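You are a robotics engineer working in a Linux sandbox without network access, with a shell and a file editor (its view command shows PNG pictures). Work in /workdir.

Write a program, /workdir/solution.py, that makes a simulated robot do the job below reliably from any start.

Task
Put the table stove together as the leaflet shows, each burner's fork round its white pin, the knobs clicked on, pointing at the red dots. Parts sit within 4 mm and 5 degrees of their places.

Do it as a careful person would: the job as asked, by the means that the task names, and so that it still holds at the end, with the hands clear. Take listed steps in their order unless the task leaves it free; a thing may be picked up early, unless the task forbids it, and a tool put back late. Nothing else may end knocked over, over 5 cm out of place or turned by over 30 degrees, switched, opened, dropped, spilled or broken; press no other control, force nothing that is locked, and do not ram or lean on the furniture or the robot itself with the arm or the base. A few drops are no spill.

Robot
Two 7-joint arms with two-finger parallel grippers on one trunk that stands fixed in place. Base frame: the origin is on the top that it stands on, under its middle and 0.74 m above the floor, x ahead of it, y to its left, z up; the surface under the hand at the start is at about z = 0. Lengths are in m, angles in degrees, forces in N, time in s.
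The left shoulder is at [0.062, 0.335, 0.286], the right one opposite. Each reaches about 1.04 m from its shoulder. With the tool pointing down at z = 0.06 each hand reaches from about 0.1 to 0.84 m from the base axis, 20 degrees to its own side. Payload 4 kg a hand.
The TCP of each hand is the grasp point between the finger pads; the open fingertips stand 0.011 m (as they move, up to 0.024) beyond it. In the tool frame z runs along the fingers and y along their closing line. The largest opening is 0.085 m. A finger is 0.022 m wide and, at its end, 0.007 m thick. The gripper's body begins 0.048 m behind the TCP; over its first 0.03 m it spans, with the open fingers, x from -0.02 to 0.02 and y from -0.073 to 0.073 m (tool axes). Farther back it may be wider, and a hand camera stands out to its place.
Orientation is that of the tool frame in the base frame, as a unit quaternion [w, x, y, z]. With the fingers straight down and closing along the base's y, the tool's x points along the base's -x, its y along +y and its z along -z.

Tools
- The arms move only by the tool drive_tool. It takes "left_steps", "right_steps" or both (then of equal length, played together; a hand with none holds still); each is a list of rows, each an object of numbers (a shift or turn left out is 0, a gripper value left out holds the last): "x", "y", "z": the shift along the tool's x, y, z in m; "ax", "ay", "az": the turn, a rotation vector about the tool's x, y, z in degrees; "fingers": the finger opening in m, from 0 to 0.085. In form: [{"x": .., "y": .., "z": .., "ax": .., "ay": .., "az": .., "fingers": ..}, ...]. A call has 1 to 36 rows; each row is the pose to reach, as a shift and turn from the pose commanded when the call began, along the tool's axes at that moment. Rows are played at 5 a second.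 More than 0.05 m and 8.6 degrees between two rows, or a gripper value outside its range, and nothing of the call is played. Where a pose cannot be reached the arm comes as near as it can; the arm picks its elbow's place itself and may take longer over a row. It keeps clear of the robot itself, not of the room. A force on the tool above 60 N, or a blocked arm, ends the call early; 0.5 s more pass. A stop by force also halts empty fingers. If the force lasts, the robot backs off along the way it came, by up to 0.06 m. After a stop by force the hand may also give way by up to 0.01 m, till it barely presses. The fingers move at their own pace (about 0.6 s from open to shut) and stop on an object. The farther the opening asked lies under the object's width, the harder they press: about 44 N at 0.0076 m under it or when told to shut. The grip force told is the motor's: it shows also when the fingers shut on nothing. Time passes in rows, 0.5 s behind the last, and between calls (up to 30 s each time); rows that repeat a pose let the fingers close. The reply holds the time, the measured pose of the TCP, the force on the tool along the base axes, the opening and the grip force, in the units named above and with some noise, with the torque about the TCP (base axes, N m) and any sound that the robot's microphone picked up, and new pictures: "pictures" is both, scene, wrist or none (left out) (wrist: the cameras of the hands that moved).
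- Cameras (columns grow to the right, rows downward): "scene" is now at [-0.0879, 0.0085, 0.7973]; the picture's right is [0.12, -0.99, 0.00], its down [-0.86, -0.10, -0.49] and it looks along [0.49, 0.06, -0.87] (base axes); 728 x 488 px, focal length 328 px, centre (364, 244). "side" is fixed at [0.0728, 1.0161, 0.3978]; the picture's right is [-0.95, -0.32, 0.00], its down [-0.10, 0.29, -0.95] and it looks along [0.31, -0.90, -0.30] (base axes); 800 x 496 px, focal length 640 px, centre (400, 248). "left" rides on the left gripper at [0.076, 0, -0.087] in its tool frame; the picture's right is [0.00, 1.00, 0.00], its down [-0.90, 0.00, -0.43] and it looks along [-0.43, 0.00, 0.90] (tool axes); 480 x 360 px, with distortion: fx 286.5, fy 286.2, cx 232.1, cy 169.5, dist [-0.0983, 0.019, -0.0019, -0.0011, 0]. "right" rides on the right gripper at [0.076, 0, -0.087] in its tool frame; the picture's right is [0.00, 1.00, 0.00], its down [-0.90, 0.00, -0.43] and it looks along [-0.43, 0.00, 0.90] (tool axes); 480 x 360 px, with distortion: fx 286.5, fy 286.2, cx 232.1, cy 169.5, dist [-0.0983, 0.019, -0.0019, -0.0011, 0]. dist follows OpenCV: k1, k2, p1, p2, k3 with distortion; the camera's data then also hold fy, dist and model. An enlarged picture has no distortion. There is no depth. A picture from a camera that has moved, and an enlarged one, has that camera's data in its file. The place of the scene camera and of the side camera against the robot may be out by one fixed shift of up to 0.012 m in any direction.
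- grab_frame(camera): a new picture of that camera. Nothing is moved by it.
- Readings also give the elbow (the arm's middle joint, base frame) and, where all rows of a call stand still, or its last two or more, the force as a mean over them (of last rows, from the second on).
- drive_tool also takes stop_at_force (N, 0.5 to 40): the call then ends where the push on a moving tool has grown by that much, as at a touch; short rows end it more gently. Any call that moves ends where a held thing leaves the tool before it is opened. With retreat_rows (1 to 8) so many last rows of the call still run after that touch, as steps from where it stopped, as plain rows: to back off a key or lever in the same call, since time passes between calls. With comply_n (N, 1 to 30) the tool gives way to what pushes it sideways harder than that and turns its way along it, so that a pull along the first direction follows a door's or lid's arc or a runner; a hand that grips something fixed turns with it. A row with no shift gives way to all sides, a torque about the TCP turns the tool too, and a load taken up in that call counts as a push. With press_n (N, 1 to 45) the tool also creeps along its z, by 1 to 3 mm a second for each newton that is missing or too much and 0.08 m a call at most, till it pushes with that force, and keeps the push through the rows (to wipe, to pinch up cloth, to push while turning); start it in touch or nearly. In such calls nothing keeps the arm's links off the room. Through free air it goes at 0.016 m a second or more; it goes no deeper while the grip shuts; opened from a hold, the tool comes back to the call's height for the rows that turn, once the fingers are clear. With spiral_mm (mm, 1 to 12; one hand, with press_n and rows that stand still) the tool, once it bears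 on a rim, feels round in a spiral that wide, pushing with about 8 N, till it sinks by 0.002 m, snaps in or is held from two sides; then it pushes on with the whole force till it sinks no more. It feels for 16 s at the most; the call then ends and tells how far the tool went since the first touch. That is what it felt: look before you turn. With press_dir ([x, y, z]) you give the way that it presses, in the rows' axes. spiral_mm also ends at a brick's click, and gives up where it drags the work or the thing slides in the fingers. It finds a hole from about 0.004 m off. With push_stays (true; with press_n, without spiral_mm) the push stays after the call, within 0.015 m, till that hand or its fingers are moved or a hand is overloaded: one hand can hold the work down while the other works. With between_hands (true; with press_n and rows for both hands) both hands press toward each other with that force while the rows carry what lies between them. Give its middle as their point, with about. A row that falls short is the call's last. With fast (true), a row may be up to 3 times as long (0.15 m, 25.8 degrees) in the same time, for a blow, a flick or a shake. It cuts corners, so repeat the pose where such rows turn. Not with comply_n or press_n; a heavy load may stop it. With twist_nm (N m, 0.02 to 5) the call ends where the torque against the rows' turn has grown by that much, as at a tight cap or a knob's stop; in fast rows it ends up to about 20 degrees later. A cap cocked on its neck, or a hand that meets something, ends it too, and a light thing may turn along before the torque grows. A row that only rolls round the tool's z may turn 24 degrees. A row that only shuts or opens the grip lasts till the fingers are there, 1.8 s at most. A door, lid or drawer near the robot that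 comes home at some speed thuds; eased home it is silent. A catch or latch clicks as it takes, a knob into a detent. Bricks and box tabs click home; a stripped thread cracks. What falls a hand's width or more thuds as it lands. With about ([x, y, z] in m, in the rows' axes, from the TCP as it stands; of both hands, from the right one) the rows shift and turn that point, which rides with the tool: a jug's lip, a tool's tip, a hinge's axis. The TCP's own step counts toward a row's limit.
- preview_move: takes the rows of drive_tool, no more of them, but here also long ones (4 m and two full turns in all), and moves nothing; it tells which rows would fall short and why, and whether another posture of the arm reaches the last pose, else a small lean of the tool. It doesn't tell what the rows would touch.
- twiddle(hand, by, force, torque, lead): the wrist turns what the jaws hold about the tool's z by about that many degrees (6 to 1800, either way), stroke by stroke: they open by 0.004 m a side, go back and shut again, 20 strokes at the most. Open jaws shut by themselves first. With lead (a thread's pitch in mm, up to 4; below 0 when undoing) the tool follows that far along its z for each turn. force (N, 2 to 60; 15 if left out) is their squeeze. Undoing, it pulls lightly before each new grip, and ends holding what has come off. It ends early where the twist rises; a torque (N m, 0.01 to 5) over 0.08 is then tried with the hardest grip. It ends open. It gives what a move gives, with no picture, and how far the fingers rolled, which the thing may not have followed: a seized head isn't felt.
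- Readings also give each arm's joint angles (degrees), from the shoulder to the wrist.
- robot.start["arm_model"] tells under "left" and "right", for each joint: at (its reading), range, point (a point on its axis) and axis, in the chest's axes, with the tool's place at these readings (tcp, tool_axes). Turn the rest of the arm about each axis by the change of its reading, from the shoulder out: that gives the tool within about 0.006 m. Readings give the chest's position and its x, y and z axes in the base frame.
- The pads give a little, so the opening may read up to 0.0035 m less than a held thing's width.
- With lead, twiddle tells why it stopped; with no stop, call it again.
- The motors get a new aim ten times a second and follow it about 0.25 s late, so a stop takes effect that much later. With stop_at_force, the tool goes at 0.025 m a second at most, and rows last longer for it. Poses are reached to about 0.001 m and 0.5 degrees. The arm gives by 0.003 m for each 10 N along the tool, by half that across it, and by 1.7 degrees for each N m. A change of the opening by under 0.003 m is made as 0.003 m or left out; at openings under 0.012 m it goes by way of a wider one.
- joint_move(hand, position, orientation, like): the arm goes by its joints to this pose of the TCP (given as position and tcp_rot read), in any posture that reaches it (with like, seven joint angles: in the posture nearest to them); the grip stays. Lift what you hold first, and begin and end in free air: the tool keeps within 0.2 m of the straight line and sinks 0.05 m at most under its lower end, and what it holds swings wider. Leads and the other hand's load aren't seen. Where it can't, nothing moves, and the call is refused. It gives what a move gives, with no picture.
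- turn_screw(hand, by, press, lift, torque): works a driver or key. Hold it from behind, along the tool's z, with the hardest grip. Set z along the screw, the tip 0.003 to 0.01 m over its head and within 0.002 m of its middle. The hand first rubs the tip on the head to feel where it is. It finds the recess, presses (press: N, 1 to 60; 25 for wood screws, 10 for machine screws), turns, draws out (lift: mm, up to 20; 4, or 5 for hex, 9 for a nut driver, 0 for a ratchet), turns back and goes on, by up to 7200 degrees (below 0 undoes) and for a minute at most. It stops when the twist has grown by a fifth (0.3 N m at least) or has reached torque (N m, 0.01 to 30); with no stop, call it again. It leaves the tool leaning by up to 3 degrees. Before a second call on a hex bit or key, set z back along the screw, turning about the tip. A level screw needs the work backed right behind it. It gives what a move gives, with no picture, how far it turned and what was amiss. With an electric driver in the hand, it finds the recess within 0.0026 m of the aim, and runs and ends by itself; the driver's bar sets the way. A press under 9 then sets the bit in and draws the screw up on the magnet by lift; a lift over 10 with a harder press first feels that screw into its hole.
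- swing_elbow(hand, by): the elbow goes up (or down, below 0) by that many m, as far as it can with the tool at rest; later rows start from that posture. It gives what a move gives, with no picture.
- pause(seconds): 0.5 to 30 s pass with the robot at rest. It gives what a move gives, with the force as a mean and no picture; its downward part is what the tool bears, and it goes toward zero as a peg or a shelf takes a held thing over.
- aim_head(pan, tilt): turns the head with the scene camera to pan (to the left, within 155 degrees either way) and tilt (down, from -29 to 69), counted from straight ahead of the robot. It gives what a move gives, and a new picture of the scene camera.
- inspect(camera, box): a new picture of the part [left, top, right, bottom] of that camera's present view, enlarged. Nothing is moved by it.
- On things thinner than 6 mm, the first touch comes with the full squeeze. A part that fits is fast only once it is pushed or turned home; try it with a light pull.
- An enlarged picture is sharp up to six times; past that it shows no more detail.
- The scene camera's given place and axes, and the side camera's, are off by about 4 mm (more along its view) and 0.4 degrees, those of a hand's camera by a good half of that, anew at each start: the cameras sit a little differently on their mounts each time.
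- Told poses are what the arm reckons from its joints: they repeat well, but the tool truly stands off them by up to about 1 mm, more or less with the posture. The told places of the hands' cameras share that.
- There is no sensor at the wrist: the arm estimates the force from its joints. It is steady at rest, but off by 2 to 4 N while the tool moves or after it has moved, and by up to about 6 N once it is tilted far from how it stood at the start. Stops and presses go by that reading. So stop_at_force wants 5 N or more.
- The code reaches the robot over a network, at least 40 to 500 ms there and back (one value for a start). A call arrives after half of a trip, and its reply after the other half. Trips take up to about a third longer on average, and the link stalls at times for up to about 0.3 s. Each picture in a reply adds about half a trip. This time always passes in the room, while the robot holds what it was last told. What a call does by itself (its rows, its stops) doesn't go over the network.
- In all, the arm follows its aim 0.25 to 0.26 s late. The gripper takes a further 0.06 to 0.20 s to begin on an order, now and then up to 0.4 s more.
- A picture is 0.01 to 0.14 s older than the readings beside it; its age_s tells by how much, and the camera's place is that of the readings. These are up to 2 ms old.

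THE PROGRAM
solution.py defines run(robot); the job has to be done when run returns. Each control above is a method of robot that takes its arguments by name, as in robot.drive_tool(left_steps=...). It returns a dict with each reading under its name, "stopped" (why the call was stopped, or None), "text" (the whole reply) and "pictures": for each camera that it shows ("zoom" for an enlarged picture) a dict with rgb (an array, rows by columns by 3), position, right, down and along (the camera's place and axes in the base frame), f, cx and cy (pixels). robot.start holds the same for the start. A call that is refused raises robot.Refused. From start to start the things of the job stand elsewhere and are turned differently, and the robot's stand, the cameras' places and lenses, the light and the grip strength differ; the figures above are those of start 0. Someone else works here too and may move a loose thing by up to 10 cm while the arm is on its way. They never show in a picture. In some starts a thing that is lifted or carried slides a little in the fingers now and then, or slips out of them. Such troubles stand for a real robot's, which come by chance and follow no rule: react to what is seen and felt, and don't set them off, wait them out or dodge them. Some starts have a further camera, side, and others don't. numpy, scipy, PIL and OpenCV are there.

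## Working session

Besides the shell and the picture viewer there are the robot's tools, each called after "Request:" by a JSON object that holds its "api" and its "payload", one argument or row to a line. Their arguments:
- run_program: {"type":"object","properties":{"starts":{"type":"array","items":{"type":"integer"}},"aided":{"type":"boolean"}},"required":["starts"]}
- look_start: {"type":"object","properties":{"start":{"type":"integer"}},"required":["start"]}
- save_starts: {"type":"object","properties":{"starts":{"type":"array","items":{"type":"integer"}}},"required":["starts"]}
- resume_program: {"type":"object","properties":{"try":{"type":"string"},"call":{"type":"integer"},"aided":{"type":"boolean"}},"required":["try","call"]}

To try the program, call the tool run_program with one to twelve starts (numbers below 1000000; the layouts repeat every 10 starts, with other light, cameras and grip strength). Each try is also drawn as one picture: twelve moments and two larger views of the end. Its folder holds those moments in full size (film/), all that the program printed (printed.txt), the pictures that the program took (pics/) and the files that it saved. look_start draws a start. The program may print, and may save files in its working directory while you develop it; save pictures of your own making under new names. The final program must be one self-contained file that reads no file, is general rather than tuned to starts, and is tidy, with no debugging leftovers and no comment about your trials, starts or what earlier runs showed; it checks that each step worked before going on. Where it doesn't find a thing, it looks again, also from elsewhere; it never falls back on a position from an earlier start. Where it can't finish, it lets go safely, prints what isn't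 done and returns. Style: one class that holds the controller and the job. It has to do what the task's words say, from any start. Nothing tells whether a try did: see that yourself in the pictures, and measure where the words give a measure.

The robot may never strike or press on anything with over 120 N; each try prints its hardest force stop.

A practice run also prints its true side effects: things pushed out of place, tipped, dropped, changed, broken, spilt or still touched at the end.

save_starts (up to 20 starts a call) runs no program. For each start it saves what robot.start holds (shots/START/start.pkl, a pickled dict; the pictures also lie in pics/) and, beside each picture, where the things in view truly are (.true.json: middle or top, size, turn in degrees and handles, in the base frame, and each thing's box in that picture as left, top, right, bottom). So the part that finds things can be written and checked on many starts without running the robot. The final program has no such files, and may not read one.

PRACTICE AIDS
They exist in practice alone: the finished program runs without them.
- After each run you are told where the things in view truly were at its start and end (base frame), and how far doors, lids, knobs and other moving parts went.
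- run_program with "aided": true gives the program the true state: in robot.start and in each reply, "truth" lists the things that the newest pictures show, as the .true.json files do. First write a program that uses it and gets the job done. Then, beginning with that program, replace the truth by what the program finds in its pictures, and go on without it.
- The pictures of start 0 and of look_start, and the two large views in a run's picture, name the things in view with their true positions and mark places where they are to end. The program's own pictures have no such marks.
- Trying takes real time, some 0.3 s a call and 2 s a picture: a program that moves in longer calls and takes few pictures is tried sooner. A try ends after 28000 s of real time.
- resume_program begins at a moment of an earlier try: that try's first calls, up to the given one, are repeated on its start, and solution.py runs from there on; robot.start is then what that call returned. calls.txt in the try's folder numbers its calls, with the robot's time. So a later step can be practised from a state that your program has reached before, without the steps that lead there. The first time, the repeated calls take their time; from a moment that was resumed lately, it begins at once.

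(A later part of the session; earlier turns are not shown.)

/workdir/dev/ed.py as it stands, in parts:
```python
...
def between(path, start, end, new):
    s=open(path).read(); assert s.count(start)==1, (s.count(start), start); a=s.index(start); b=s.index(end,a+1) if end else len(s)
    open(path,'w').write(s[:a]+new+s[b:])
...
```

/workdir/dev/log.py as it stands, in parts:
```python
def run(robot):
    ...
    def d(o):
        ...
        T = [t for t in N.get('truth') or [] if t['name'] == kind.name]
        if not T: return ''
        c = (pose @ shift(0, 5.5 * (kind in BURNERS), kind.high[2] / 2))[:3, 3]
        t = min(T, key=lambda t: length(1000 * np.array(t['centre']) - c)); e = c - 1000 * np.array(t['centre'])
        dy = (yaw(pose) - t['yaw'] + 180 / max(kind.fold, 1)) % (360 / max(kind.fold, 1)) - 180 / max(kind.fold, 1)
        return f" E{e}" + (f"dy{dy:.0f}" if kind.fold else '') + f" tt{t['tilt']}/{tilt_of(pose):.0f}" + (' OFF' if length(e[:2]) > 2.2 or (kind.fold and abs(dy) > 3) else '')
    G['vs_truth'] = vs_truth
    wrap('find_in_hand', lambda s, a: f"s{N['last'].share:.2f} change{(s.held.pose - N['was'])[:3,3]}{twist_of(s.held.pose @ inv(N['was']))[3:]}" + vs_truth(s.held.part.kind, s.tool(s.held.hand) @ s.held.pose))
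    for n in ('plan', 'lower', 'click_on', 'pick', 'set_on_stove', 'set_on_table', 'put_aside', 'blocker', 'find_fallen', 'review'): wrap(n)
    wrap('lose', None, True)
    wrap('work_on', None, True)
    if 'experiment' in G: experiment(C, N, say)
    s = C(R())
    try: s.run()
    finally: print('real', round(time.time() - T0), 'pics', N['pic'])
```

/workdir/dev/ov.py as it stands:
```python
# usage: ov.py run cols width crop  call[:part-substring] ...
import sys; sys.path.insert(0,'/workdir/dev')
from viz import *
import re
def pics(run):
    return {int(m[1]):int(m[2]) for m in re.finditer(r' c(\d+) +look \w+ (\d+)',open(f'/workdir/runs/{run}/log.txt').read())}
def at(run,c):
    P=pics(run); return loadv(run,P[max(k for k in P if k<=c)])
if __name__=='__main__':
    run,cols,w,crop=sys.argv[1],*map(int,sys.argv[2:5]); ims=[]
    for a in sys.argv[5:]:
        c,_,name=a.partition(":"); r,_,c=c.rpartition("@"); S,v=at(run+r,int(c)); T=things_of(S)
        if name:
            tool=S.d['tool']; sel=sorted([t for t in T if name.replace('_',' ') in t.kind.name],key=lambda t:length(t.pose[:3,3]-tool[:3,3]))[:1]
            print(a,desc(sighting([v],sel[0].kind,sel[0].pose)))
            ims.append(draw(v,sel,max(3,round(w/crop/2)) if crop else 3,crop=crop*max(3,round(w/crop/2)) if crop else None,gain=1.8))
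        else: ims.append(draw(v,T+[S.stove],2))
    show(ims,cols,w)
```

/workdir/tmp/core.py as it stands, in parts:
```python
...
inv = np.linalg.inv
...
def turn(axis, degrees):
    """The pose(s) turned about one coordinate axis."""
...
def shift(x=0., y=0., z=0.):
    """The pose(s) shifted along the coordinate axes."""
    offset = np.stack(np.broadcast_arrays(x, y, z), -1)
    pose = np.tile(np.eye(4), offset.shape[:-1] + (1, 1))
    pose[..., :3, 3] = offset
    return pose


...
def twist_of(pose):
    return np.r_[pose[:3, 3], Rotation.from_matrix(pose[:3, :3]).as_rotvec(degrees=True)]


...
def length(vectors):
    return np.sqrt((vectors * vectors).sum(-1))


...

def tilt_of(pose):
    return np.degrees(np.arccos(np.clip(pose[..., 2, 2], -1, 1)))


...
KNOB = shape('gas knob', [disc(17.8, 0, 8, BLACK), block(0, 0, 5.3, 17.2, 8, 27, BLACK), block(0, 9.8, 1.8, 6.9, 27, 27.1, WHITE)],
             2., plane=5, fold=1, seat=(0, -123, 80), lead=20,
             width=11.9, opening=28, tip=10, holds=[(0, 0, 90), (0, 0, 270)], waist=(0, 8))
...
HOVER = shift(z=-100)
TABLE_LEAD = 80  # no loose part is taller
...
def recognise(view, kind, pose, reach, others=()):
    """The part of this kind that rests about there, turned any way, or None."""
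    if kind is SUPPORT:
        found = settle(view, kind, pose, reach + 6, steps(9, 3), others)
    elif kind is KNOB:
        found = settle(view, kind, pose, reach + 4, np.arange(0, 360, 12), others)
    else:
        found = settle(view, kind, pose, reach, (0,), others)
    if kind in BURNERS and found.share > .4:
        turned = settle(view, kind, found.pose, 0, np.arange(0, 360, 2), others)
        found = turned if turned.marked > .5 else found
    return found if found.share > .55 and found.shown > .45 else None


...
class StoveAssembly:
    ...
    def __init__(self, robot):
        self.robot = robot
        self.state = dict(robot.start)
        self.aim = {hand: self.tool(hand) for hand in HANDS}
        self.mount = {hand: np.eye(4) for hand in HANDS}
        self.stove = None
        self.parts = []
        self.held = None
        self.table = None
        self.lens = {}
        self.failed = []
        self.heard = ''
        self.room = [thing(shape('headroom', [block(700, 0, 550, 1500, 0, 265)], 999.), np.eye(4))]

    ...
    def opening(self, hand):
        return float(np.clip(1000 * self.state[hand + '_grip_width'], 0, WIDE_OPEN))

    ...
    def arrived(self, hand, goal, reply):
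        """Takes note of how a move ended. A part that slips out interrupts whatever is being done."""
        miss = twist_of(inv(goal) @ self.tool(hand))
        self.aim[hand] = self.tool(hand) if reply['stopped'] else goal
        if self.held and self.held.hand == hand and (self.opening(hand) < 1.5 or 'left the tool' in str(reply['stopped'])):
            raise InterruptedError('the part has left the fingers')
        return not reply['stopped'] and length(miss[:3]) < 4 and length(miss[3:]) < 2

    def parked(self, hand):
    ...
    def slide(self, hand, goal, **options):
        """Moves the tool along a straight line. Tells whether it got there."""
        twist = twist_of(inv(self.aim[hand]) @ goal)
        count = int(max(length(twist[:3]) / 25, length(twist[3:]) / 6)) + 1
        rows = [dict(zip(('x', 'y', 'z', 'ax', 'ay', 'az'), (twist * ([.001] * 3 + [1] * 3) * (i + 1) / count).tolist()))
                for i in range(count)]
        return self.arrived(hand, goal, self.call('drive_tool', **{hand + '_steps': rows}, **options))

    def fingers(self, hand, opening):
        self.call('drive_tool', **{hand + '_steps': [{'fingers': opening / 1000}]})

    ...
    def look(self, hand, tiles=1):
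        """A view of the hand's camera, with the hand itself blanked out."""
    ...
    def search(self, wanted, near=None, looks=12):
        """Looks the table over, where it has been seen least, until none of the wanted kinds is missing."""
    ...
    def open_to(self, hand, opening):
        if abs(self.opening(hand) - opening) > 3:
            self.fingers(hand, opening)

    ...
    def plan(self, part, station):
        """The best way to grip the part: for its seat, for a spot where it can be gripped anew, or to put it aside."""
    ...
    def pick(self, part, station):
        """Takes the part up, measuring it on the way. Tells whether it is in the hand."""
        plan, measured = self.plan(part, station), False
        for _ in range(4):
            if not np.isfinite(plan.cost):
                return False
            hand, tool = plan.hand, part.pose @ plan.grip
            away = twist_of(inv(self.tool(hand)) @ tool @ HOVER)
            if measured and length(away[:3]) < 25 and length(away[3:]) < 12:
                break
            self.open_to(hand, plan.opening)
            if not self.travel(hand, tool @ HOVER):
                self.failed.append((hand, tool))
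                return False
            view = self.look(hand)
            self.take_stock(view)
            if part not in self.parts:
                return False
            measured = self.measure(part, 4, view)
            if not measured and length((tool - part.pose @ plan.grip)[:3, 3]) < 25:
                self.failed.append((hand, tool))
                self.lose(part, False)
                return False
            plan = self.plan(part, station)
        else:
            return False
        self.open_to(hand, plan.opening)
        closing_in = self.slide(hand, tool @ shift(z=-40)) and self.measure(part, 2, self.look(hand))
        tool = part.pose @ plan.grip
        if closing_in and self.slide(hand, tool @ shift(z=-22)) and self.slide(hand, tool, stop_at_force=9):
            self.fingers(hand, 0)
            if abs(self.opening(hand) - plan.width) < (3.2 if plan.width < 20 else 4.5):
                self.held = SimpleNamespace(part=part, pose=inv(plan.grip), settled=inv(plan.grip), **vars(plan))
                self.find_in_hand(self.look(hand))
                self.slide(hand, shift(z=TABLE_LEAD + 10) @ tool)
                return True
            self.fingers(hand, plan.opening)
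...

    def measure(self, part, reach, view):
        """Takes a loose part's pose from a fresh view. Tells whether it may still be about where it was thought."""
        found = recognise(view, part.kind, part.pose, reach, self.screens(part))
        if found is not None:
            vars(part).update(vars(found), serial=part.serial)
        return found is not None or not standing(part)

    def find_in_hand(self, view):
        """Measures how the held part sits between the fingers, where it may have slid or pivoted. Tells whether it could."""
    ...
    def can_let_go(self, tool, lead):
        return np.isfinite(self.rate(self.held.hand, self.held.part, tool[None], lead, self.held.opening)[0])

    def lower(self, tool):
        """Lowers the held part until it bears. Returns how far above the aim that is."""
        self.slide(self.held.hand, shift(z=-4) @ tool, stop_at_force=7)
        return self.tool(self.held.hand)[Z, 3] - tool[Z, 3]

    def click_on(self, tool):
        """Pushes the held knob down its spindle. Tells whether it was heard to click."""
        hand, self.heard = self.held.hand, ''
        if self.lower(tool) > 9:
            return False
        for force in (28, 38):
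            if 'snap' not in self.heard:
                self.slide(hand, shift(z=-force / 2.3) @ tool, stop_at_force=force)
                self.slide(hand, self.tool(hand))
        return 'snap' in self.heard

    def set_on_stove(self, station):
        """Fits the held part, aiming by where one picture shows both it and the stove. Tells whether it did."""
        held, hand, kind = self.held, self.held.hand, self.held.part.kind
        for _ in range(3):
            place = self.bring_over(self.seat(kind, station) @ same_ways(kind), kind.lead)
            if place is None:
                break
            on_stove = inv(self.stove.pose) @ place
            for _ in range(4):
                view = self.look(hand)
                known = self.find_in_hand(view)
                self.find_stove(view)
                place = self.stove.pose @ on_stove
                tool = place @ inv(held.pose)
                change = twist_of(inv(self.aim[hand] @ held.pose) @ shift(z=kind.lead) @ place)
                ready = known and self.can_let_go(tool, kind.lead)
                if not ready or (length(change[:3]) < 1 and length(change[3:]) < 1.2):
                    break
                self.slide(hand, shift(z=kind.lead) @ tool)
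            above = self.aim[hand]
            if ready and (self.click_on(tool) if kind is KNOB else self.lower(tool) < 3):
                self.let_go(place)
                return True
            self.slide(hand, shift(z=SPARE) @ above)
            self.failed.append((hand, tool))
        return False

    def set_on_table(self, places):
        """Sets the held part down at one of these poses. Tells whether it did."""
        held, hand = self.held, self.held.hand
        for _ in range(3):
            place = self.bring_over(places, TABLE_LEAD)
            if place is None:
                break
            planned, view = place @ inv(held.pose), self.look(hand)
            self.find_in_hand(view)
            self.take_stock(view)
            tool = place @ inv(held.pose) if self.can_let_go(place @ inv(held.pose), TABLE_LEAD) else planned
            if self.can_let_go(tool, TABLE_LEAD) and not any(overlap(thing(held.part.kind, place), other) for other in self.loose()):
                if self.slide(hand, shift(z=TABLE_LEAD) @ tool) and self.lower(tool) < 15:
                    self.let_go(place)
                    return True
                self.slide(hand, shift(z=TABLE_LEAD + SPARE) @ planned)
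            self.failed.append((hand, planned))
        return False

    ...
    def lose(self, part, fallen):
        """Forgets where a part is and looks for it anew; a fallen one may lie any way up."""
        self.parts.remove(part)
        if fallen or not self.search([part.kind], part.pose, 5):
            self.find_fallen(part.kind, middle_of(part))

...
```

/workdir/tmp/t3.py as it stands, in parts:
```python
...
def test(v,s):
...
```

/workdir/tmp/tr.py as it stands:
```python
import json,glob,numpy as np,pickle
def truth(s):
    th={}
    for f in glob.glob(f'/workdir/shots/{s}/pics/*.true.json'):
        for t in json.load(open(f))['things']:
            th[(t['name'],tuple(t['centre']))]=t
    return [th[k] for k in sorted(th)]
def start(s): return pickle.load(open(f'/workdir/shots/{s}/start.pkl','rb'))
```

```bash
cd /workdir; awk '{c=substr($2,2)+0} (c>=243 && c<=252) || (c>=283 && c<=291) || (c>=517 && c<=530)' runs/019_start53/log.txt | grep -v -E "look_at|look left|look right" | sed -E 's/ +/ /g' | cut -c1-250
```

```text
 598 c243 sits_right large flame ring<391.0 -159.6 100.0 y90.1 t0.0>s0.90n123 [view] -> True large flame ring<391.6 -159.6 99.3 y90.1 t0.1>s0.98n123
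 598 c243 carry large flame ring<391.0 -159.6 100.0 y90.1 t0.0>s0.90n123 0 -> None 
 598 c243 work_on large flame ring 0 -> None 
 598 c243 > work_on small flame ring 1
 601 c243 plan small flame ring<160.6 -391.5 0.0 y0.0 t0.0>s0.96n92 1 -> plan right c5.9 lean-30 w42 st1 spotNone 
 601 c243 > carry small flame ring<160.6 -391.5 0.0 y0.0 t0.0>s0.96n92 1
 604 c243 plan small flame ring<160.6 -391.5 0.0 y0.0 t0.0>s0.96n92 1 -> plan right c5.9 lean-30 w42 st1 spotNone 
 606 c245 travel left <189.8 574.1 368.0 y62.0 t0.0> -> True err[-0.4 0. 0.3] 0.1 q[ 59 -5 3 100 0 85 0] F[-0.5, 1.4, 0.7] w72.1
 607 c246 travel right <175.1 -445.6 119.9 y-75.0 t30.0> -> True err[-0. 0.3 0.1] 0.1 q[-59 24 0 130 9 55 8] F[-0.2, -1.0, 2.6] w59.9
 607 c247 take_stock view -> None missing []
 607 c247 measure small flame ring<160.0 -390.7 0.0 y0.0 t0.0>s0.88n92 4 view -> True small flame ring<160.0 -390.7 0.0 y0.0 t0.0>s0.88n92
 611 c247 plan small flame ring<160.0 -390.7 0.0 y0.0 t0.0>s0.88n92 1 -> plan right c5.4 lean-30 w42 st1 spotNone 
 611 c248 slide right <166.7 -415.8 68.0 y-75.0 t30.0> -> True err[-0.2 0.6 0.4] 0.2 q[-59 31 1 138 12 40 5] F[-0.6, 0.5, 1.9] w59.9
 612 c249 measure small flame ring<160.1 -390.3 0.0 y0.0 t0.0>s0.90n92 2 view -> True small flame ring<160.1 -390.3 0.0 y0.0 t0.0>s0.90n92
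 612 c250 slide right <164.5 -406.7 52.4 y-75.0 t30.0> -> True err[-0. 0.2 0.3] 0.1 q[-59 34 2 140 14 35 5] F[-0.4, -0.9, 1.2] w59.9
 613 c251 slide right <161.7 -396.1 33.3 y-75.0 t30.0> {'stop_at_force': 9} -> False err[-0.6 -1.5 3.8] 0.1 q[-59 38 3 142 15 30 3] F[-1.0, -0.7, 1.4] w59.7
 614 c252 slide right <174.6 -444.4 119.9 y-75.0 t30.0> -> True err[ 1.5 -0.2 -0.1] 0.2 q[-58 24 -2 130 10 55 7] F[0.1, -0.1, 0.2] w59.9
 614 c252 > lose small flame ring<160.1 -390.3 0.0 y0.0 t0.0>s0.90n92 True
 711 c283 fallen_part 6 small flame ring [ 160. -391. 10.] 15 -> small flame ring<160.2 -390.9 0.0 y6.3 t0.0>s0.91n769 T0 E[ 0.2 0.1 -0.3] tt0/0
 711 c283 find_fallen small flame ring array(3,) -> None 
 711 c283 lose small flame ring<160.1 -390.3 0.0 y0.0 t0.0>s0.90n92 True -> None 
 711 c283 pick small flame ring<160.1 -390.3 0.0 y0.0 t0.0>s0.90n92 1 -> False 
 711 c283 carry small flame ring<160.1 -390.3 0.0 y0.0 t0.0>s0.90n92 1 -> None 
 711 c283 work_on small flame ring 1 -> None 
 711 c283 > work_on small flame ring 1
 713 c283 plan small flame ring<160.2 -390.9 0.0 y6.3 t0.0>s0.91n769 1 -> plan right c8.7 lean-30 w42 st1 spotNone 
 713 c283 > carry small flame ring<160.2 -390.9 0.0 y6.3 t0.0>s0.91n769 1
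 715 c283 plan small flame ring<160.2 -390.9 0.0 y6.3 t0.0>s0.91n769 1 -> plan right c8.7 lean-30 w42 st1 spotNone 
 721 c284 fingers right 60 -> None w59.9
 721 c285 travel right <180.5 -443.1 119.9 y-68.7 t30.0> -> True err[-0.3 -0.2 -0.3] 0.3 q[-54 24 -2 130 8 56 6] F[-1.2, 0.6, 0.8] w59.9
 722 c286 take_stock view -> None missing []
 722 c286 measure small flame ring<160.2 -390.7 0.0 y6.3 t0.0>s0.87n92 4 view -> True small flame ring<160.2 -390.7 0.0 y6.3 t0.0>s0.87n92
 725 c286 plan small flame ring<160.2 -390.7 0.0 y6.3 t0.0>s0.87n92 1 -> plan right c8.5 lean-30 w42 st1 spotNone 
 726 c287 slide right <169.6 -414.9 68.0 y-68.7 t30.0> -> True err[ 0.5 -0.4 0.4] 0.2 q[-54 31 0 137 11 41 4] F[0.0, 0.1, 1.9] w59.9
 727 c288 measure small flame ring<159.6 -390.7 0.0 y6.3 t0.0>s0.89n92 2 view -> True small flame ring<159.6 -390.7 0.0 y6.3 t0.0>s0.89n92
 727 c289 slide right <165.8 -406.5 52.4 y-68.7 t30.0> -> True err[-0.4 0.3 0. ] 0.2 q[-54 34 0 139 12 36 3] F[0.1, -0.2, 1.6] w59.9
 728 c290 slide right <161.8 -396.3 33.3 y-68.7 t30.0> {'stop_at_force': 9} -> False err[ 1.8 -5.9 12.2] 0.5 q[-55 36 1 140 13 34 2] F[-0.9, 0.8, 2.9] w59.9
 728 c291 slide right <179.9 -442.9 119.9 y-68.7 t30.0> -> True err[ 1. -0.2 -0. ] 0.5 q[-53 24 -3 129 8 56 6] F[-0.9, -0.3, 1.0] w59.9
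 728 c291 > lose small flame ring<159.6 -390.7 0.0 y6.3 t0.0>s0.89n92 True
1481 c517 fallen_part 6 small flame ring [ 160. -391. 10.] 15 -> small flame ring<160.2 -391.0 0.0 y28.0 t0.0>s0.91n765 T0 E[ 0.2 0. -0.3] tt0/0
1481 c517 find_fallen small flame ring array(3,) -> None 
1481 c517 lose small flame ring<160.0 -389.8 0.0 y-133.2 t0.0>s0.89n92 True -> None 
1481 c517 pick small flame ring<160.0 -389.8 0.0 y-133.2 t0.0>s0.89n92 1 -> False 
1481 c517 carry small flame ring<160.0 -389.8 0.0 y-133.2 t0.0>s0.89n92 1 -> None 
1481 c517 work_on small flame ring 1 -> None 
1481 c517 > work_on small flame ring 1
1484 c517 plan small flame ring<160.2 -391.0 0.0 y28.0 t0.0>s0.91n765 1 -> plan right c26.5 lean-30 w42 st1 spotNone 
1484 c517 > carry small flame ring<160.2 -391.0 0.0 y28.0 t0.0>s0.91n765 1
1487 c517 plan small flame ring<160.2 -391.0 0.0 y28.0 t0.0>s0.91n765 1 -> plan right c26.5 lean-30 w42 st1 spotNone 
1492 c518 fingers right 60 -> None w59.9
1492 c519 travel right <172.8 -445.5 119.9 y-77.0 t30.0> -> True err[-0.1 0. 0.1] 0.1 q[-60 24 -1 131 10 55 8] F[0.5, 0.3, 2.9] w59.9
1493 c520 take_stock view -> None missing []
1493 c520 measure small flame ring<160.1 -391.0 0.0 y28.0 t0.0>s0.89n92 4 view -> True small flame ring<160.1 -391.0 0.0 y28.0 t0.0>s0.89n92
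1495 c520 plan small flame ring<160.1 -391.0 0.0 y28.0 t0.0>s0.89n92 1 -> plan right c26.3 lean-30 w42 st1 spotNone 
1496 c521 slide right <166.0 -416.3 68.0 y-77.0 t30.0> -> True err[-0.1 0.3 0.3] 0.3 q[-60 31 0 138 13 40 5] F[-0.8, -1.3, 2.8] w59.9
1496 c522 measure small flame ring<159.9 -390.3 0.0 y28.0 t0.0>s0.91n92 2 view -> True small flame ring<159.9 -390.3 0.0 y28.0 t0.0>s0.91n92
1496 c523 slide right <163.8 -406.9 52.4 y-77.0 t30.0> -> True err[ 0.1 -0.1 0. ] 0.2 q[-60 34 1 140 15 35 4] F[-0.3, 1.0, 2.2] w59.9
1497 c524 slide right <161.3 -396.2 33.3 y-77.0 t30.0> {'stop_at_force': 9} -> True err[-0.2 0.3 0.6] 0.2 q[-60 38 3 143 17 28 2] F[-2.5, -1.2, 3.4] w59.9
1497 c525 fingers right 0 -> None w40.8
1498 c526 find_in_hand view -> True s0.97 change[ 0.3 -0.8 0.1][ 0. 0.1 -0.1] E[1. 0.5 0.1] tt0/0
1499 c527 slide right <161.3 -396.2 123.3 y-77.0 t30.0> -> True err[-0.8 0.5 -0.2] 0.2 q[-58 19 -1 139 12 51 9] F[0.6, -0.6, 0.3] w40.8
1499 c527 pick small flame ring<159.9 -390.3 0.0 y28.0 t0.0>s0.91n92 1 -> True 
1501 c528 travel right <387.8 -348.3 181.5 y-120.0 t30.1> -> True err[0.2 0.1 0.2] 0.3 q[-32 13 1 128 42 48 57] F[-1.0, 0.4, 2.3] w40.8
1501 c529 find_in_hand view -> True s0.85 change[-0.3 0.2 -0.1][-0. 0. 0.] E[ 0.5 -0.4 1.1] tt0/0
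1501 c529 find_stove view -> None stove<391.6 -251.0 -0.0 y-89.8 t0.0>s0.73n157
1502 c530 slide right <388.4 -347.9 151.3 y-119.9 t30.2> -> True err[-0.4 -0.1 -0.2] 0.3 q[-32 18 0 130 47 43 50] F[0.4, 0.2, 1.6] w40.8
```

```bash
cd /workdir; awk '{c=substr($2,2)+0} (c>=744 && c<=754) || (c>=788 && c<=798)' runs/019_start52/log.txt | grep -v -E "look_at|look left|look right" | sed -E 's/ +/ /g' | cut -c1-250;  awk '{c=substr($2,2)+0} (c>=128 && c<=156)' runs/019_start51/log.txt | grep -v -E "look_at|look left|look right" | sed -E 's/ +/ /g' | cut -c1-220
```

```text
1755 c744 fallen_part 6 gas knob [445. 372. 13.] 15 -> gas knob<456.7 372.4 20.2 y3.2 t57.9>s0.85n450 T122 E[-0.8 0. 1. ]dy-179 tt122/122 OFF
1755 c744 find_fallen gas knob array(3,) -> None 
1755 c744 lose gas knob<532.5 462.8 114.4 y-114.5 t61.9>s0.95n108 True -> None 
1755 c744 carry gas knob<532.5 462.8 114.4 y-114.5 t61.9>s0.95n108 1 -> None 
1755 c744 work_on gas knob 1 -> None 
1755 c744 > work_on gas knob 1
1759 c744 plan gas knob<456.7 372.4 20.2 y3.2 t57.9>s0.85n450 1 -> plan right c9.6 lean84 w36 stNone spotNone 
1759 c744 > carry gas knob<456.7 372.4 20.2 y3.2 t57.9>s0.85n450 1
1763 c744 plan gas knob<456.7 372.4 20.2 y3.2 t57.9>s0.85n450 1 -> plan right c9.6 lean84 w36 stNone spotNone 
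1769 c745 fingers right 49.6 -> None w49.2
1771 c746 travel left <189.8 574.1 368.0 y62.0 t0.0> -> True err[-0.1 0. 0.1] 0.4 q[ 61 -5 1 100 0 85 0] F[0.2, -0.3, 0.2] w85.0
1773 c749 travel right <383.0 368.6 107.9 y-178.5 t38.1> -> True err[-0.2 0.1 0.1] 0.1 q[ 79 70 0 34 -40 70 -91] F[-0.4, -0.5, -0.8] w49.2
1774 c750 take_stock view -> None missing []
1774 c750 measure gas knob<458.1 371.5 20.2 y-156.0 t57.9>s0.84n109 4 view -> True gas knob<458.1 371.5 20.2 y-156.0 t57.9>s0.84n109
1778 c750 plan gas knob<458.1 371.5 20.2 y-156.0 t57.9>s0.84n109 1 -> plan right c8.9 lean84 w36 stNone spotNone 
1779 c751 slide right <421.4 370.2 60.7 y-179.4 t38.1> -> True err[0.4 0.5 0.4] 0.2 q[ 76 77 0 27 -40 69 -93] F[-1.5, -0.5, 0.4] w49.2
1780 c752 measure gas knob<457.1 371.5 20.2 y-176.7 t57.9>s0.96n106 2 view -> True gas knob<457.1 371.5 20.2 y-176.7 t57.9>s0.96n106
1781 c753 !! drive_tool ['right hand out of reach, approached as far as the arm can: row 1 (row 1: joint 4 at its end (1 is at the shoulder); short by 0.004 m and 2.0 degrees)']
1781 c753 slide right <431.6 377.7 46.0 y-176.8 t39.5> -> False err[-7. -6.2 9.3] 7.9 q[ 76 88 -2 2 -36 84 -102] F[-1.5, 0.3, 1.1] w49.2
1781 c754 slide right <383.8 391.3 106.1 y-176.8 t39.5> -> False err[ -7.4 -16.5 10.7] 7.7 q[ 80 80 -2 9 -36 87 -100] F[-0.3, 0.2, 0.3] w49.2
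1781 c754 > lose gas knob<457.1 371.5 20.2 y-176.7 t57.9>s0.96n106 True
1893 c788 fallen_part 6 gas knob [446. 372. 13.] 15 -> gas knob<457.0 372.2 19.8 y2.1 t57.5>s0.81n446 T122 E[-0.4 -0.2 0.5]dy-180 tt122/122 OFF
1893 c788 find_fallen gas knob array(3,) -> None 
1893 c788 lose gas knob<457.1 371.5 20.2 y-176.7 t57.9>s0.96n106 True -> None 
1893 c788 pick gas knob<457.1 371.5 20.2 y-176.7 t57.9>s0.96n106 1 -> False 
1893 c788 carry gas knob<457.1 371.5 20.2 y-176.7 t57.9>s0.96n106 1 -> None 
1893 c788 work_on gas knob 1 -> None 
1893 c788 > work_on gas knob 1
1901 c788 plan gas knob<457.0 372.2 19.8 y2.1 t57.5>s0.81n446 1 -> plan right c12.0 lean-60 w36 stNone spotNone 
1901 c788 > carry gas knob<457.0 372.2 19.8 y2.1 t57.5>s0.81n446 1
1909 c788 plan gas knob<457.0 372.2 19.8 y2.1 t57.5>s0.81n446 1 -> plan right c12.0 lean-60 w36 stNone spotNone 
1916 c789 fingers right 49.6 -> None w49.2
1917 c790 travel left <189.8 574.1 368.0 y62.0 t0.0> -> True err[-0.2 -0.3 0.2] 0.2 q[ 61 -5 2 100 0 85 0] F[0.0, -2.5, -2.0] w85.0
1920 c794 travel right <363.3 327.1 70.0 y-20.6 t66.5> -> True err[ 0. 0.2 -0.3] 0.1 q[ 85 65 0 85 76 -55 -10] F[-0.5, -0.3, -0.4] w49.2
1921 c795 take_stock view -> None missing []
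1922 c795 measure gas knob<457.2 372.1 19.8 y-40.0 t57.5>s0.78n111 4 view -> True gas knob<457.2 372.1 19.8 y-40.0 t57.5>s0.78n111
1928 c795 plan gas knob<457.2 372.1 19.8 y-40.0 t57.5>s0.78n111 1 -> plan right c12.0 lean-60 w36 stNone spotNone 
1930 c796 slide right <411.7 340.5 43.0 y-30.1 t71.2> -> True err[-0.3 -0.3 -0. ] 0.2 q[ 80 70 -2 86 57 -54 12] F[-0.8, -0.8, -0.2] w49.2
1931 c797 measure gas knob<458.0 370.5 19.8 y-1.6 t57.5>s0.73n67 2 view -> True gas knob<458.0 370.5 19.8 y-1.6 t57.5>s0.73n67
1932 c798 !! drive_tool ['the right forearm leant on something, up to 19 N', 'stops so far: 1', 'stopped in row 4 (right hand): the arm was blocked (hand on something outside); the commanded pose is now the measured one']
1932 c798 slide right <432.6 337.7 27.1 y-37.5 t84.4> -> False err[-7.4 7.6 20.7] 2.7 q[ 73 74 -3 92 26 -69 44] F[1.4, 0.7, -0.7] w49.2
 526 c128 fallen_part 6 large burner [101. 241. 19.] 15 -> large burner<110.4 235.5 7.7 y53.6 t47.4>s0.67n1131 T47 E[-4.1 -2. -1.8]dy41 tt47/47 OFF
 526 c128 find_fallen large burner array(3,) -> None 
 526 c128 lose large burner<111.1 247.6 154.2 y47.9 t70.6>s0.95n186 True -> None 
 526 c128 carry large burner<111.1 247.6 154.2 y47.9 t70.6>s0.95n186 0 -> None 
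 526 c128 work_on large burner 0 -> None 
 526 c128 > work_on large burner 0
 536 c128 plan large burner<110.4 235.5 7.7 y53.6 t47.4>s0.67n1131 0 -> plan right c7.7 lean-52 w54 stNone spotNone 
 536 c128 > carry large burner<110.4 235.5 7.7 y53.6 t47.4>s0.67n1131 0
 546 c128 plan large burner<110.4 235.5 7.7 y53.6 t47.4>s0.67n1131 0 -> plan right c7.7 lean-52 w54 stNone spotNone 
 552 c129 fingers right 68.0 -> None w68.0
 554 c130 travel right <96.8 219.8 132.5 y-39.7 t10.9> -> True err[ 0.6 -0.2 0.3] 0.2 q[ 88 35 -2 92 -1 42 127] F[-1.1, -1.5, 1.0] w68.0
 554 c131 take_stock view -> None missing []
 560 c131 measure large burner<109.6 235.5 7.7 y53.3 t47.4>s0.67n167 4 view -> True large burner<109.6 235.5 7.7 y49.3 t47.4>s0.69n169
 569 c131 plan large burner<109.6 235.5 7.7 y53.3 t47.4>s0.67n167 0 -> plan right c7.7 lean-60 w54 stNone spotNone 
 571 c132 slide right <98.2 231.0 73.1 y-38.6 t16.3> -> True err[ 0.1 -0.3 -0.1] 0.1 q[ 79 41 6 98 5 26 118] F[-1.7, -0.7, 0.0] w68.0
 574 c133 measure large burner<109.2 236.0 7.7 y53.8 t47.4>s0.63n103 2 view -> True large burner<109.2 235.9 7.7 y16.7 t47.4>s0.73n88
 574 c134 slide right <96.6 236.2 55.8 y-38.1 t16.3> -> True err[ 0.3 -0.2 -0. ] 0.1 q[ 79 43 6 98 5 24 118] F[-2.1, -0.6, -0.4] w68.0
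 575 c135 slide right <95.0 242.2 34.7 y-38.1 t16.3> {'stop_at_force': 9} -> True err[-0.1 -0.4 -0. ] 0.1 q[ 80 46 6 97 5 22 118] F[-0.3, 0.2, 0.0] w68.0
 575 c136 fingers right 0 -> None w53.6
 576 c137 find_in_hand view -> True s0.74 change[0.2 0.5 0.1][-0.7 -1.2 0.5] E[-4.3 -1.3 -1.4]dy41 tt47/46 OFF
 577 c138 slide right <95.0 242.2 124.7 y-38.1 t16.3> -> True err[-0.3 -0.9 -0.3] 0.1 q[ 79 37 6 94 4 34 120] F[-1.0, -0.7, -1.2] w53.6
 577 c138 pick large burner<109.2 236.0 7.7 y53.8 t47.4>s0.63n103 0 -> True 
 580 c138 travel right <-13.7 -162.6 140.1 y164.9 t58.8> -> False err[108.4 403.9 -15.7] 153.9 q[ 79 37 6 94 4 34 120] F[-1.0, -0.7, -1.2] w53.6
 592 c144 travel right <-13.2 -448.8 140.1 y-155.1 t58.8> -> True err[ 0. -0.2 -0.1] 0.3 q[-142 42 -4 118 12 78 0] F[-2.6, -2.2, 1.4] w53.6
 593 c145 find_in_hand view -> True s0.77 change[-0.3 -0.8 -0.2][-0.1 1.2 -0. ] E[0.4 4. 1.7]dy49 tt1/1 OFF
 593 c145 take_stock view -> None missing []
 594 c146 slide right <-14.1 -448.3 109.5 y-155.0 t60.0> -> True err[-0.4 -0.3 -0.1] 0.2 q[-143 48 -3 118 12 75 0] F[-3.5, -1.7, 1.2] w53.6
 595 c147 slide right <-14.1 -448.3 25.5 y-155.0 t60.0> {'stop_at_force': 7} -> False err[0.5 0.2 5.6] 0.3 q[-144 60 -2 115 13 66 -2] F[-3.0, -1.1, 1.0] w53.6
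 595 c147 lower <-14.1 -448.3 29.5 y-155.0 t60.0> -> 1.6 
 596 c148 fingers right 68.0 -> None w68.5
 596 c149 slide right <-33.5 -456.7 43.6 y-154.7 t60.1> -> True err[-1.5 -0.4 -0.2] 0.2 q[-144 58 -3 112 12 70 -2] F[-2.0, -3.6, 1.2] w68.5
 596 c150 slide right <-93.2 -482.4 81.0 y-154.7 t60.1> -> True err[-0.9 0.4 0.7] 0.4 q[-144 56 -5 100 11 84 -1] F[-2.9, -2.1, 1.8] w68.5
 596 c150 set_on_table array(326, 18, 2, 4, 4) -> True 
 596 c150 > lose large burner<-5.0 -445.0 0.0 y-60.0 t0.0>s0.63n103 False
 600 c151 travel right <-73.6 -454.3 267.1 y180.0 t10.0> -> True err[ 0.2 0.1 -0.5] 0.2 q[-141 -8 -5 123 5 74 33] F[-1.8, -0.7, -0.2] w68.5
 600 c152 fingers right 85.0 -> None w85.0
 613 c156 take_stock view -> None missing []
 613 c156 search [large burner] <-5.0 -445.0 0.0 y-60.0 t0.0> 5 -> True [pan support<502.3 -597.2 0.0 y64.0 t0.0>s0.89n247,small burner<299.1 -589.5 0.0 y-173.3 t0.0>s0.94n161,drip pan<384.9 -345.8 70.0 y77.7 t0.0>s1.00n
 613 c156 lose large burner<-5.0 -445.0 0.0 y-60.0 t0.0>s0.63n103 False -> None 
 613 c156 put_aside -> None 
 613 c156 carry large burner<-5.0 -445.0 0.0 y-60.0 t0.0>s0.63n103 0 -> None 
 613 c156 work_on large burner 0 -> None 
 613 c156 > work_on large burner 0
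 615 c156 plan large burner<-5.8 -444.8 0.0 y-109.2 t0.0>s0.88n173 0 -> plan left cinf lean-0 w54 st0 spotNone 
 615 c156 blocker large burner<-5.8 -444.8 0.0 y-109.2 t0.0>s0.88n173 -> None 
```

```bash
cd /workdir; cp -r src old/src_ctx6; cat dev/ed.py; cat tmp/t4.py | head -60; cat tmp/rr.py | head -40; cat dev/viz.py | head -60
```

```text
def sub(path, old, new):
    s=open(path).read(); assert s.count(old)==1, (s.count(old), path, old)
    open(path,'w').write(s.replace(old,new))
def between(path, start, end, new):
    s=open(path).read(); assert s.count(start)==1, (s.count(start), start); a=s.index(start); b=s.index(end,a+1) if end else len(s)
    open(path,'w').write(s[:a]+new+s[b:])
A,B,C,D=('/workdir/src/'+n for n in ('a_geo.py','b_see.py','c_ctl.py','d_job.py'))
import sys; sys.path.insert(0,'/workdir/dev')
from viz import *
from tr import *
def world(s):
    st=start(s); S=StoveAssembly(SimpleNamespace(start=st)); tt=[true_thing(t) for t in truth(s)]
    for t in tt: t.pose[2,3]=0
    S.table=find_table([view_of(st['pictures']['scene'],np.eye(4))]); deep,wide=S.table.half
    walls = [block(deep + 490, 0, 500, 2000, 0, 2000)] + [block(0, side * (wide + 595), 2000, 500, 0, 2000) for side in (1, -1) if side * S.table.pose[1, 3] + wide > 620]
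    S.stove=[t for t in tt if t.kind is STOVE][0]; S.parts=[t for t in tt if t.kind in PARTS]
    S.room=[t for t in tt if t.kind is LEAFLET]+[thing(shape('walls', walls, 999.), S.table.pose),thing(shape('table', [block(0, 0, deep, wide, -50, 0)], 999.), S.table.pose)]
    for h in HANDS: setq(S,h,PARKED[h])
    return S
def setq(S,h,q):
    T=links(h,q)[2]; S.state[h+'_joint angles']=q*JOINT_SIGNS[h]; S.state[h+'_position']=T[:3,3]/1000; S.state[h+'_tcp_rot']=np.roll(Rotation.from_matrix(T[:3,:3]).as_quat(),1)
def lean(g): return np.degrees(np.arcsin(g[2,0]))
if __name__=='__main__':
  for s in range(10):
    S=world(s); out=[]; t0=time.time()
    for kind,stn in LEAFLET_ORDER:
        o=kind.name[0]+kind.name[-3:]+':'
        for k in range(3):
            p,x=min(((S.plan(x,stn),x) for x in S.parts if x.kind is kind and x.station is None),key=lambda p:p[0].cost); p.part=x
            o+=f'{p.hand[0]}{lean(p.grip):.0f}({p.cost:.1f})'
            if p.spot is None or not np.isfinite(p.cost): p.part.pose=S.seat(kind,stn); p.part.station=stn; break
            p.part.pose=p.spot; o+='>'
        out.append(o)
    print(s,round(time.time()-t0),' '.join(out))
import sys; sys.path.insert(0,'/workdir/dev'); sys.path.insert(0,'/workdir/tmp')
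from ov import *
from t4 import world,setq
def state(run,c,layout):
    W=world(layout); S,v=at(run,c); W.parts=S.parts; W.held=S.held; W.stove=S.stove; deep,wide=W.table.half
    W.room.append(thing(shape('headroom', [block(0, 0, deep, wide, 0, TABLE_LEAD)], 999.), W.table.pose)); return W,S
if __name__=='__main__':
  W,S=state('017_start21',247,1); h='right'; setq(W,h,np.array([-32,65,-1,33,1,83,-3.])); W.state['right_grip_width']=.048
  G=shift(253.5,-168.7,153.2)@turn(Z,33-180)@FINGERS_DOWN; q=joints_for(h,G); print(q, W.route(h,q))
  balls=hand_balls(48); p=moved(W.held.pose,W.held.part.kind.points[::4]); balls=np.vstack([balls,np.c_[p,2+abs(p[:,0])/4]]); obs=W.obstacles(h)
  for name,a,b in (('direct',W.joints(h),q),('up',joints_for(h,shift(-60,40,90)@W.tool(h)),joints_for(h,shift(z=90)@G)),('down',joints_for(h,shift(z=90)@G),q)):
    Q=np.linspace(a,b,30); g=clearance(h,Q,balls,obs); print(name,[(o.kind.name,round(g[0,i]),round(g[:,i].min()),int(g[:,i].argmin()),round(g[-1,i])) for i,o in enumerate(obs) if g[:,i].min()<19])
import sys,pickle,time,glob,json; sys.path[:0]=['/workdir/tmp','/workdir/dev']
from core import *
import mont
np.set_printoptions(precision=1,suppress=True,linewidth=170)
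def yaw(T): return np.degrees(np.arctan2(T[1,0],T[0,0]))
def desc(f): return None if f is None else f"{f.kind.name} {f.pose[:3,3].round(1)} y{yaw(f.pose):.1f} t{tilt_of(f.pose):.1f} sh{getattr(f,'share',0):.2f} mk{getattr(f,'marked',0):.2f} vis{getattr(f,'shown',0):.2f} ev{getattr(f,'evidence',0):.0f}"
def draw(view,things,k=2,others=(),crop=None,gain=1.3):
    im=(255*(view.rgb[:,:,::-1]/255.)**(1/gain)); im[view.free==0]=im[view.free==0]*.6+np.array([0,0,70]); im=cv2.resize(im.astype(np.uint8),None,fx=k,fy=k,interpolation=cv2.INTER_CUBIC)
    for t in things:
        if t is None: continue
        e=visible_edges(view,t.kind,t.pose,others)
        if not len(e.points): continue
        u=pixels(view,moved(t.pose,e.points)); sl=max(.55/e.pixel,1); s,_,th=nearest_edges(view,t.pose,e,sl); ok=th&(length(s-u)<sl)
        for p,o in zip((u+.5)*k-.5,ok): cv2.circle(im,(int(round(p[0])),int(round(p[1]))),int(k>=3),(255,0,255) if o else (0,255,255),-1)
    if crop is not None:
        c=(pixels(view,things[0].pose[None,:3,3])[0]*k).astype(int); im=np.pad(im,((crop,crop),(crop,crop),(0,0))); c=np.clip(c,0,np.array(im.shape[1::-1])-2*crop); im=im[c[1]:c[1]+2*crop,c[0]:c[0]+2*crop]
    return im
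def show(ims,cols,w): mont.mont(ims,cols,'/workdir/tmp/a.png',w)
KIND={k.name:k for k in PARTS}
def true_thing(t):
    T=shift(*np.multiply(t['centre'],1000))@turn(Z,t['yaw'])
    if t['name']=='table stove': return thing(STOVE,T@shift(-9,33.8,-56.5))
    if t['name']=='leaflet': return thing(LEAFLET,T@shift(0,-96.5,-132.5)@turn(X,60))
    k=KIND[t['name']]; return thing(k,T@shift(0,-5.5 if k in BURNERS else 0,-t['size'][2]*500))
def loadv(run,n):
    d=pickle.load(open(f'/workdir/runs/{run}/v{n:03d}.pkl','rb')); S=StoveAssembly.__new__(StoveAssembly); h=d['hand']
    S.picture=lambda *a:d['pic']; S.mount={h:d['mount']}; S.tool=lambda h:d['tool']; S.opening=lambda h:d['w']; S.state={}
    v=S.look(h); S.stove=thing(STOVE,d['stove']); S.parts=[]
    for k,p,st in d['parts']: t=thing(KIND[k],p); t.station=st; t.pixel=1; t.share=.8; t.evidence=50; S.parts.append(t)
    S.held=d['held'] and SimpleNamespace(hand=h,part=S.parts[d['held'][2]],pose=d['held'][1])
    S.room=[thing(LEAFLET,d['room'][0][1])]; S.table=SimpleNamespace(pose=d['room'][1][1],half=np.array([450,700.])); S.d=d; S.hand=h
    return S,v
def things_of(S): return [thing(p.kind,S.d['tool']@S.held.pose) if S.held and p is S.held.part else p for p in S.parts]
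```

```bash
cd /workdir; python3 - <<'E'
import re,glob,collections
# false force stops in picks and lowering, over all recent runs
n=collections.Counter()
for f in sorted(glob.glob('runs/01[5789]_*/log.txt')):
    for l in open(f):
        if "stop_at_force': 9" in l:
            n['pick']+=1
            if '-> False' in l: n['pickF']+=1; print(f[5:16],re.sub(' +',' ',l)[:190].strip())
        m=re.search(r' lower .*-> (\S+)',l)
        if m:
            n['lower']+=1
            if float(m[1])>2.5: n['lowerF']+=1; print(f[5:16],re.sub(' +',' ',l)[:190].strip())
print(n)
E
```

```text
Traceback (most recent call last):
  File "<stdin>", line 12, in <module>
ValueError: could not convert string to float: 'True'
```

```bash
cd /workdir; cat > dev/fs.py <<'E'
import re,glob,collections,sys
# false force stops in picks and lowering
n=collections.Counter()
for f in sorted(f for p in sys.argv[1:] for f in glob.glob(f'runs/{p}*/log.txt')):
    for l in open(f):
        if "stop_at_force': 9" in l:
            n['pick']+=1
            if '-> False' in l: n['pickF']+=1; print(f[5:16],re.sub(' +',' ',l)[:190].strip())
        m=re.search(r' lower .*-> (-?[\d.]+)',l)
        if m:
            n['lower']+=1
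            if float(m[1])>2.5: n['lowerF']+=1; print(f[5:16],re.sub(' +',' ',l)[:190].strip())
print(n)
E
python3 dev/fs.py 017 018 019
```

```text
019_start52 756 c258 lower <357.0 -588.6 21.2 y-59.4 t74.6> -> 7.6
019_start52 1075 c420 lower <50.0 204.7 17.2 y175.1 t72.0> -> 7.5
019_start53 170 c79 lower <390.5 -280.4 96.8 y0.2 t3.4> -> 2.9
019_start53 429 c185 lower <730.1 93.5 15.6 y-40.4 t72.7> -> 9.3
019_start53 613 c251 slide right <161.7 -396.1 33.3 y-75.0 t30.0> {'stop_at_force': 9} -> False err[-0.6 -1.5 3.8] 0.1 q[-59 38 3 142 15 30 3] F[-1.0, -0.7, 1.4] w59.7
019_start53 728 c290 slide right <161.8 -396.3 33.3 y-68.7 t30.0> {'stop_at_force': 9} -> False err[ 1.8 -5.9 12.2] 0.5 q[-55 36 1 140 13 34 2] F[-0.9, 0.8, 2.9] w59.9
019_start53 845 c329 slide right <162.0 -395.8 33.3 y-71.9 t30.0> {'stop_at_force': 9} -> False err[ 0.9 -5.5 10.3] 0.4 q[-58 36 3 141 13 32 4] F[-2.2, 1.0, 2.2] w59.9
019_start53 954 c368 slide right <161.7 -396.4 33.3 y-73.8 t30.0> {'stop_at_force': 9} -> False err[-0.1 -1.6 4.2] 0.5 q[-59 37 2 142 15 30 2] F[-1.7, 1.1, 1.6] w59.9
019_start53 1076 c407 slide right <162.0 -395.7 33.3 y-69.9 t30.0> {'stop_at_force': 9} -> False err[ 0.3 -4.6 10.1] 0.3 q[-57 36 3 141 12 32 4] F[-2.1, 0.2, 1.1] w59.7
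019_start53 1284 c446 slide right <162.7 -395.8 33.3 y-64.4 t30.0> {'stop_at_force': 9} -> False err[ 4.2 -9.6 18.6] 0.4 q[-52 35 1 139 10 36 3] F[-0.8, 0.1, 1.5] w59.9
019_start53 1391 c485 slide right <161.7 -395.5 33.3 y-73.2 t30.0> {'stop_at_force': 9} -> False err[-0.9 0.8 1.2] 0.9 q[-60 38 3 142 15 29 2] F[-2.8, -0.9, 1.2] w59.7
019_start53 2422 c958 lower <547.3 -551.9 18.5 y64.4 t74.9> -> 10.7
019_start53 2655 c1047 slide right <487.9 -554.1 18.1 y65.0 t72.0> {'stop_at_force': 9} -> False err[ -5.6 -13. 5.7] 0.5 q[ -62 77 5 69 48 90 -151] F[-2.4, 1.4, 6.2] w62.4
019_start53 2783 c1098 lower <512.3 -0.6 19.1 y-49.3 t74.3> -> 8.9
Counter({'pick': 249, 'lower': 67, 'pickF': 8, 'lowerF': 6})
```

```bash
cd /workdir; cat > tmp/e.py <<'E'
import sys; sys.path.insert(0,'dev'); from ed import *
# 1. feeling with a second test
sub(C,'''    def fingers(self, hand, opening):
''','''    def feel(self, hand, goal, slack):
        """Slides toward a pose until the tool meets something. Tells whether it came within `slack` of it.

        The force reading wavers in cramped postures, so an earlier stop is put to a second, firmer test.
        """
        for force in (8, 15):
            if self.slide(hand, goal, stop_at_force=force) or length((goal - self.tool(hand))[:3, 3]) < slack:
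                return True
        return False

    def fingers(self, hand, opening):
''')
between(D,'''        self.open_to(hand, plan.opening)
        closing_in''','''    def measure(self''','''        self.open_to(hand, plan.opening)
        closing_in = (self.slide(hand, tool @ shift(z=-40)) and self.measure(part, 2, self.look(hand))
                      and alike(tool, part.pose @ plan.grip, 7, 7))
        tool = part.pose @ plan.grip if closing_in else tool
        if closing_in and self.slide(hand, tool @ shift(z=-22)) and self.feel(hand, tool, 1.5):
            self.fingers(hand, 0)
            if abs(self.opening(hand) - plan.width) < (3.2 if plan.width < 20 else 4.5):
                self.held = SimpleNamespace(part=part, pose=inv(plan.grip), settled=inv(plan.grip), **vars(plan))
                self.find_in_hand(self.look(hand))
                self.slide(hand, shift(z=TABLE_LEAD + 10) @ tool)
                return True
            self.fingers(hand, plan.opening)
        self.slide(hand, tool @ HOVER)
        if closing_in:
            self.failed.append((hand, tool))
            self.lose(part, True)
        return False

''')
sub(D,'''            away = twist_of(inv(self.tool(hand)) @ tool @ HOVER)
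            if measured and length(away[:3]) < 25 and length(away[3:]) < 12:
''','''            if measured and alike(self.tool(hand), tool @ HOVER, 25, 12):
''')
sub(D,'''                change = twist_of(inv(self.aim[hand] @ held.pose) @ shift(z=kind.lead) @ place)
                ready = known and self.can_let_go(tool, kind.lead)
                if not ready or (length(change[:3]) < 1 and length(change[3:]) < 1.2):
''','''                ready = known and self.can_let_go(tool, kind.lead)
                if not ready or alike(self.aim[hand] @ held.pose, shift(z=kind.lead) @ place, 1, 1.2):
''')
sub(C,'''        miss = twist_of(inv(goal) @ self.tool(hand))
        self.aim''','''        self.aim''')
sub(C,'''        return not reply['stopped'] and length(miss[:3]) < 4 and length(miss[3:]) < 2
''','''        return not reply['stopped'] and alike(goal, self.tool(hand), 4, 2)
''')
sub(A,'''def tilt_of(pose):''','''def alike(a, b, gap, angle):
    """Whether two poses differ by less than this shift and this turn."""
    twist = twist_of(inv(a) @ b)
    return length(twist[:3]) < gap and length(twist[3:]) < angle


def tilt_of(pose):''')
between(D,'''    def lower(self, tool):''','''    def click_on''','''    def lower(self, tool, slack):
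        """Lowers the held part until it bears. Tells whether that is less than `slack` above the aim."""
        return self.feel(self.held.hand, shift(z=-4) @ tool, slack + 4)

''')
sub(D,"if self.lower(tool) > 9:","if not self.lower(tool, 9):")
sub(D,"else self.lower(tool) < 3):","else self.lower(tool, 3)):")
sub(D,"and self.lower(tool) < 15:","and self.lower(tool, 15):")
# 3. tipped knob keeps its way round
sub(B,'''    elif kind is KNOB:
        found''','''    elif kind is KNOB and tilt_of(pose) < 10:
        found''')
open('dev/fs.py','w').write(open('dev/fs.py').read().replace("': 9","': 15"))
E
python3 tmp/e.py; sed -i "s/for n in ('plan', 'lower',/for n in ('plan', 'feel',/" dev/log.py; grep -n "feel" dev/log.py | cut -c1-100
```

```text
88:    for n in ('plan', 'feel', 'click_on', 'pick', 'set_on_stove', 'set_on_table', 'put_aside', 'b
```

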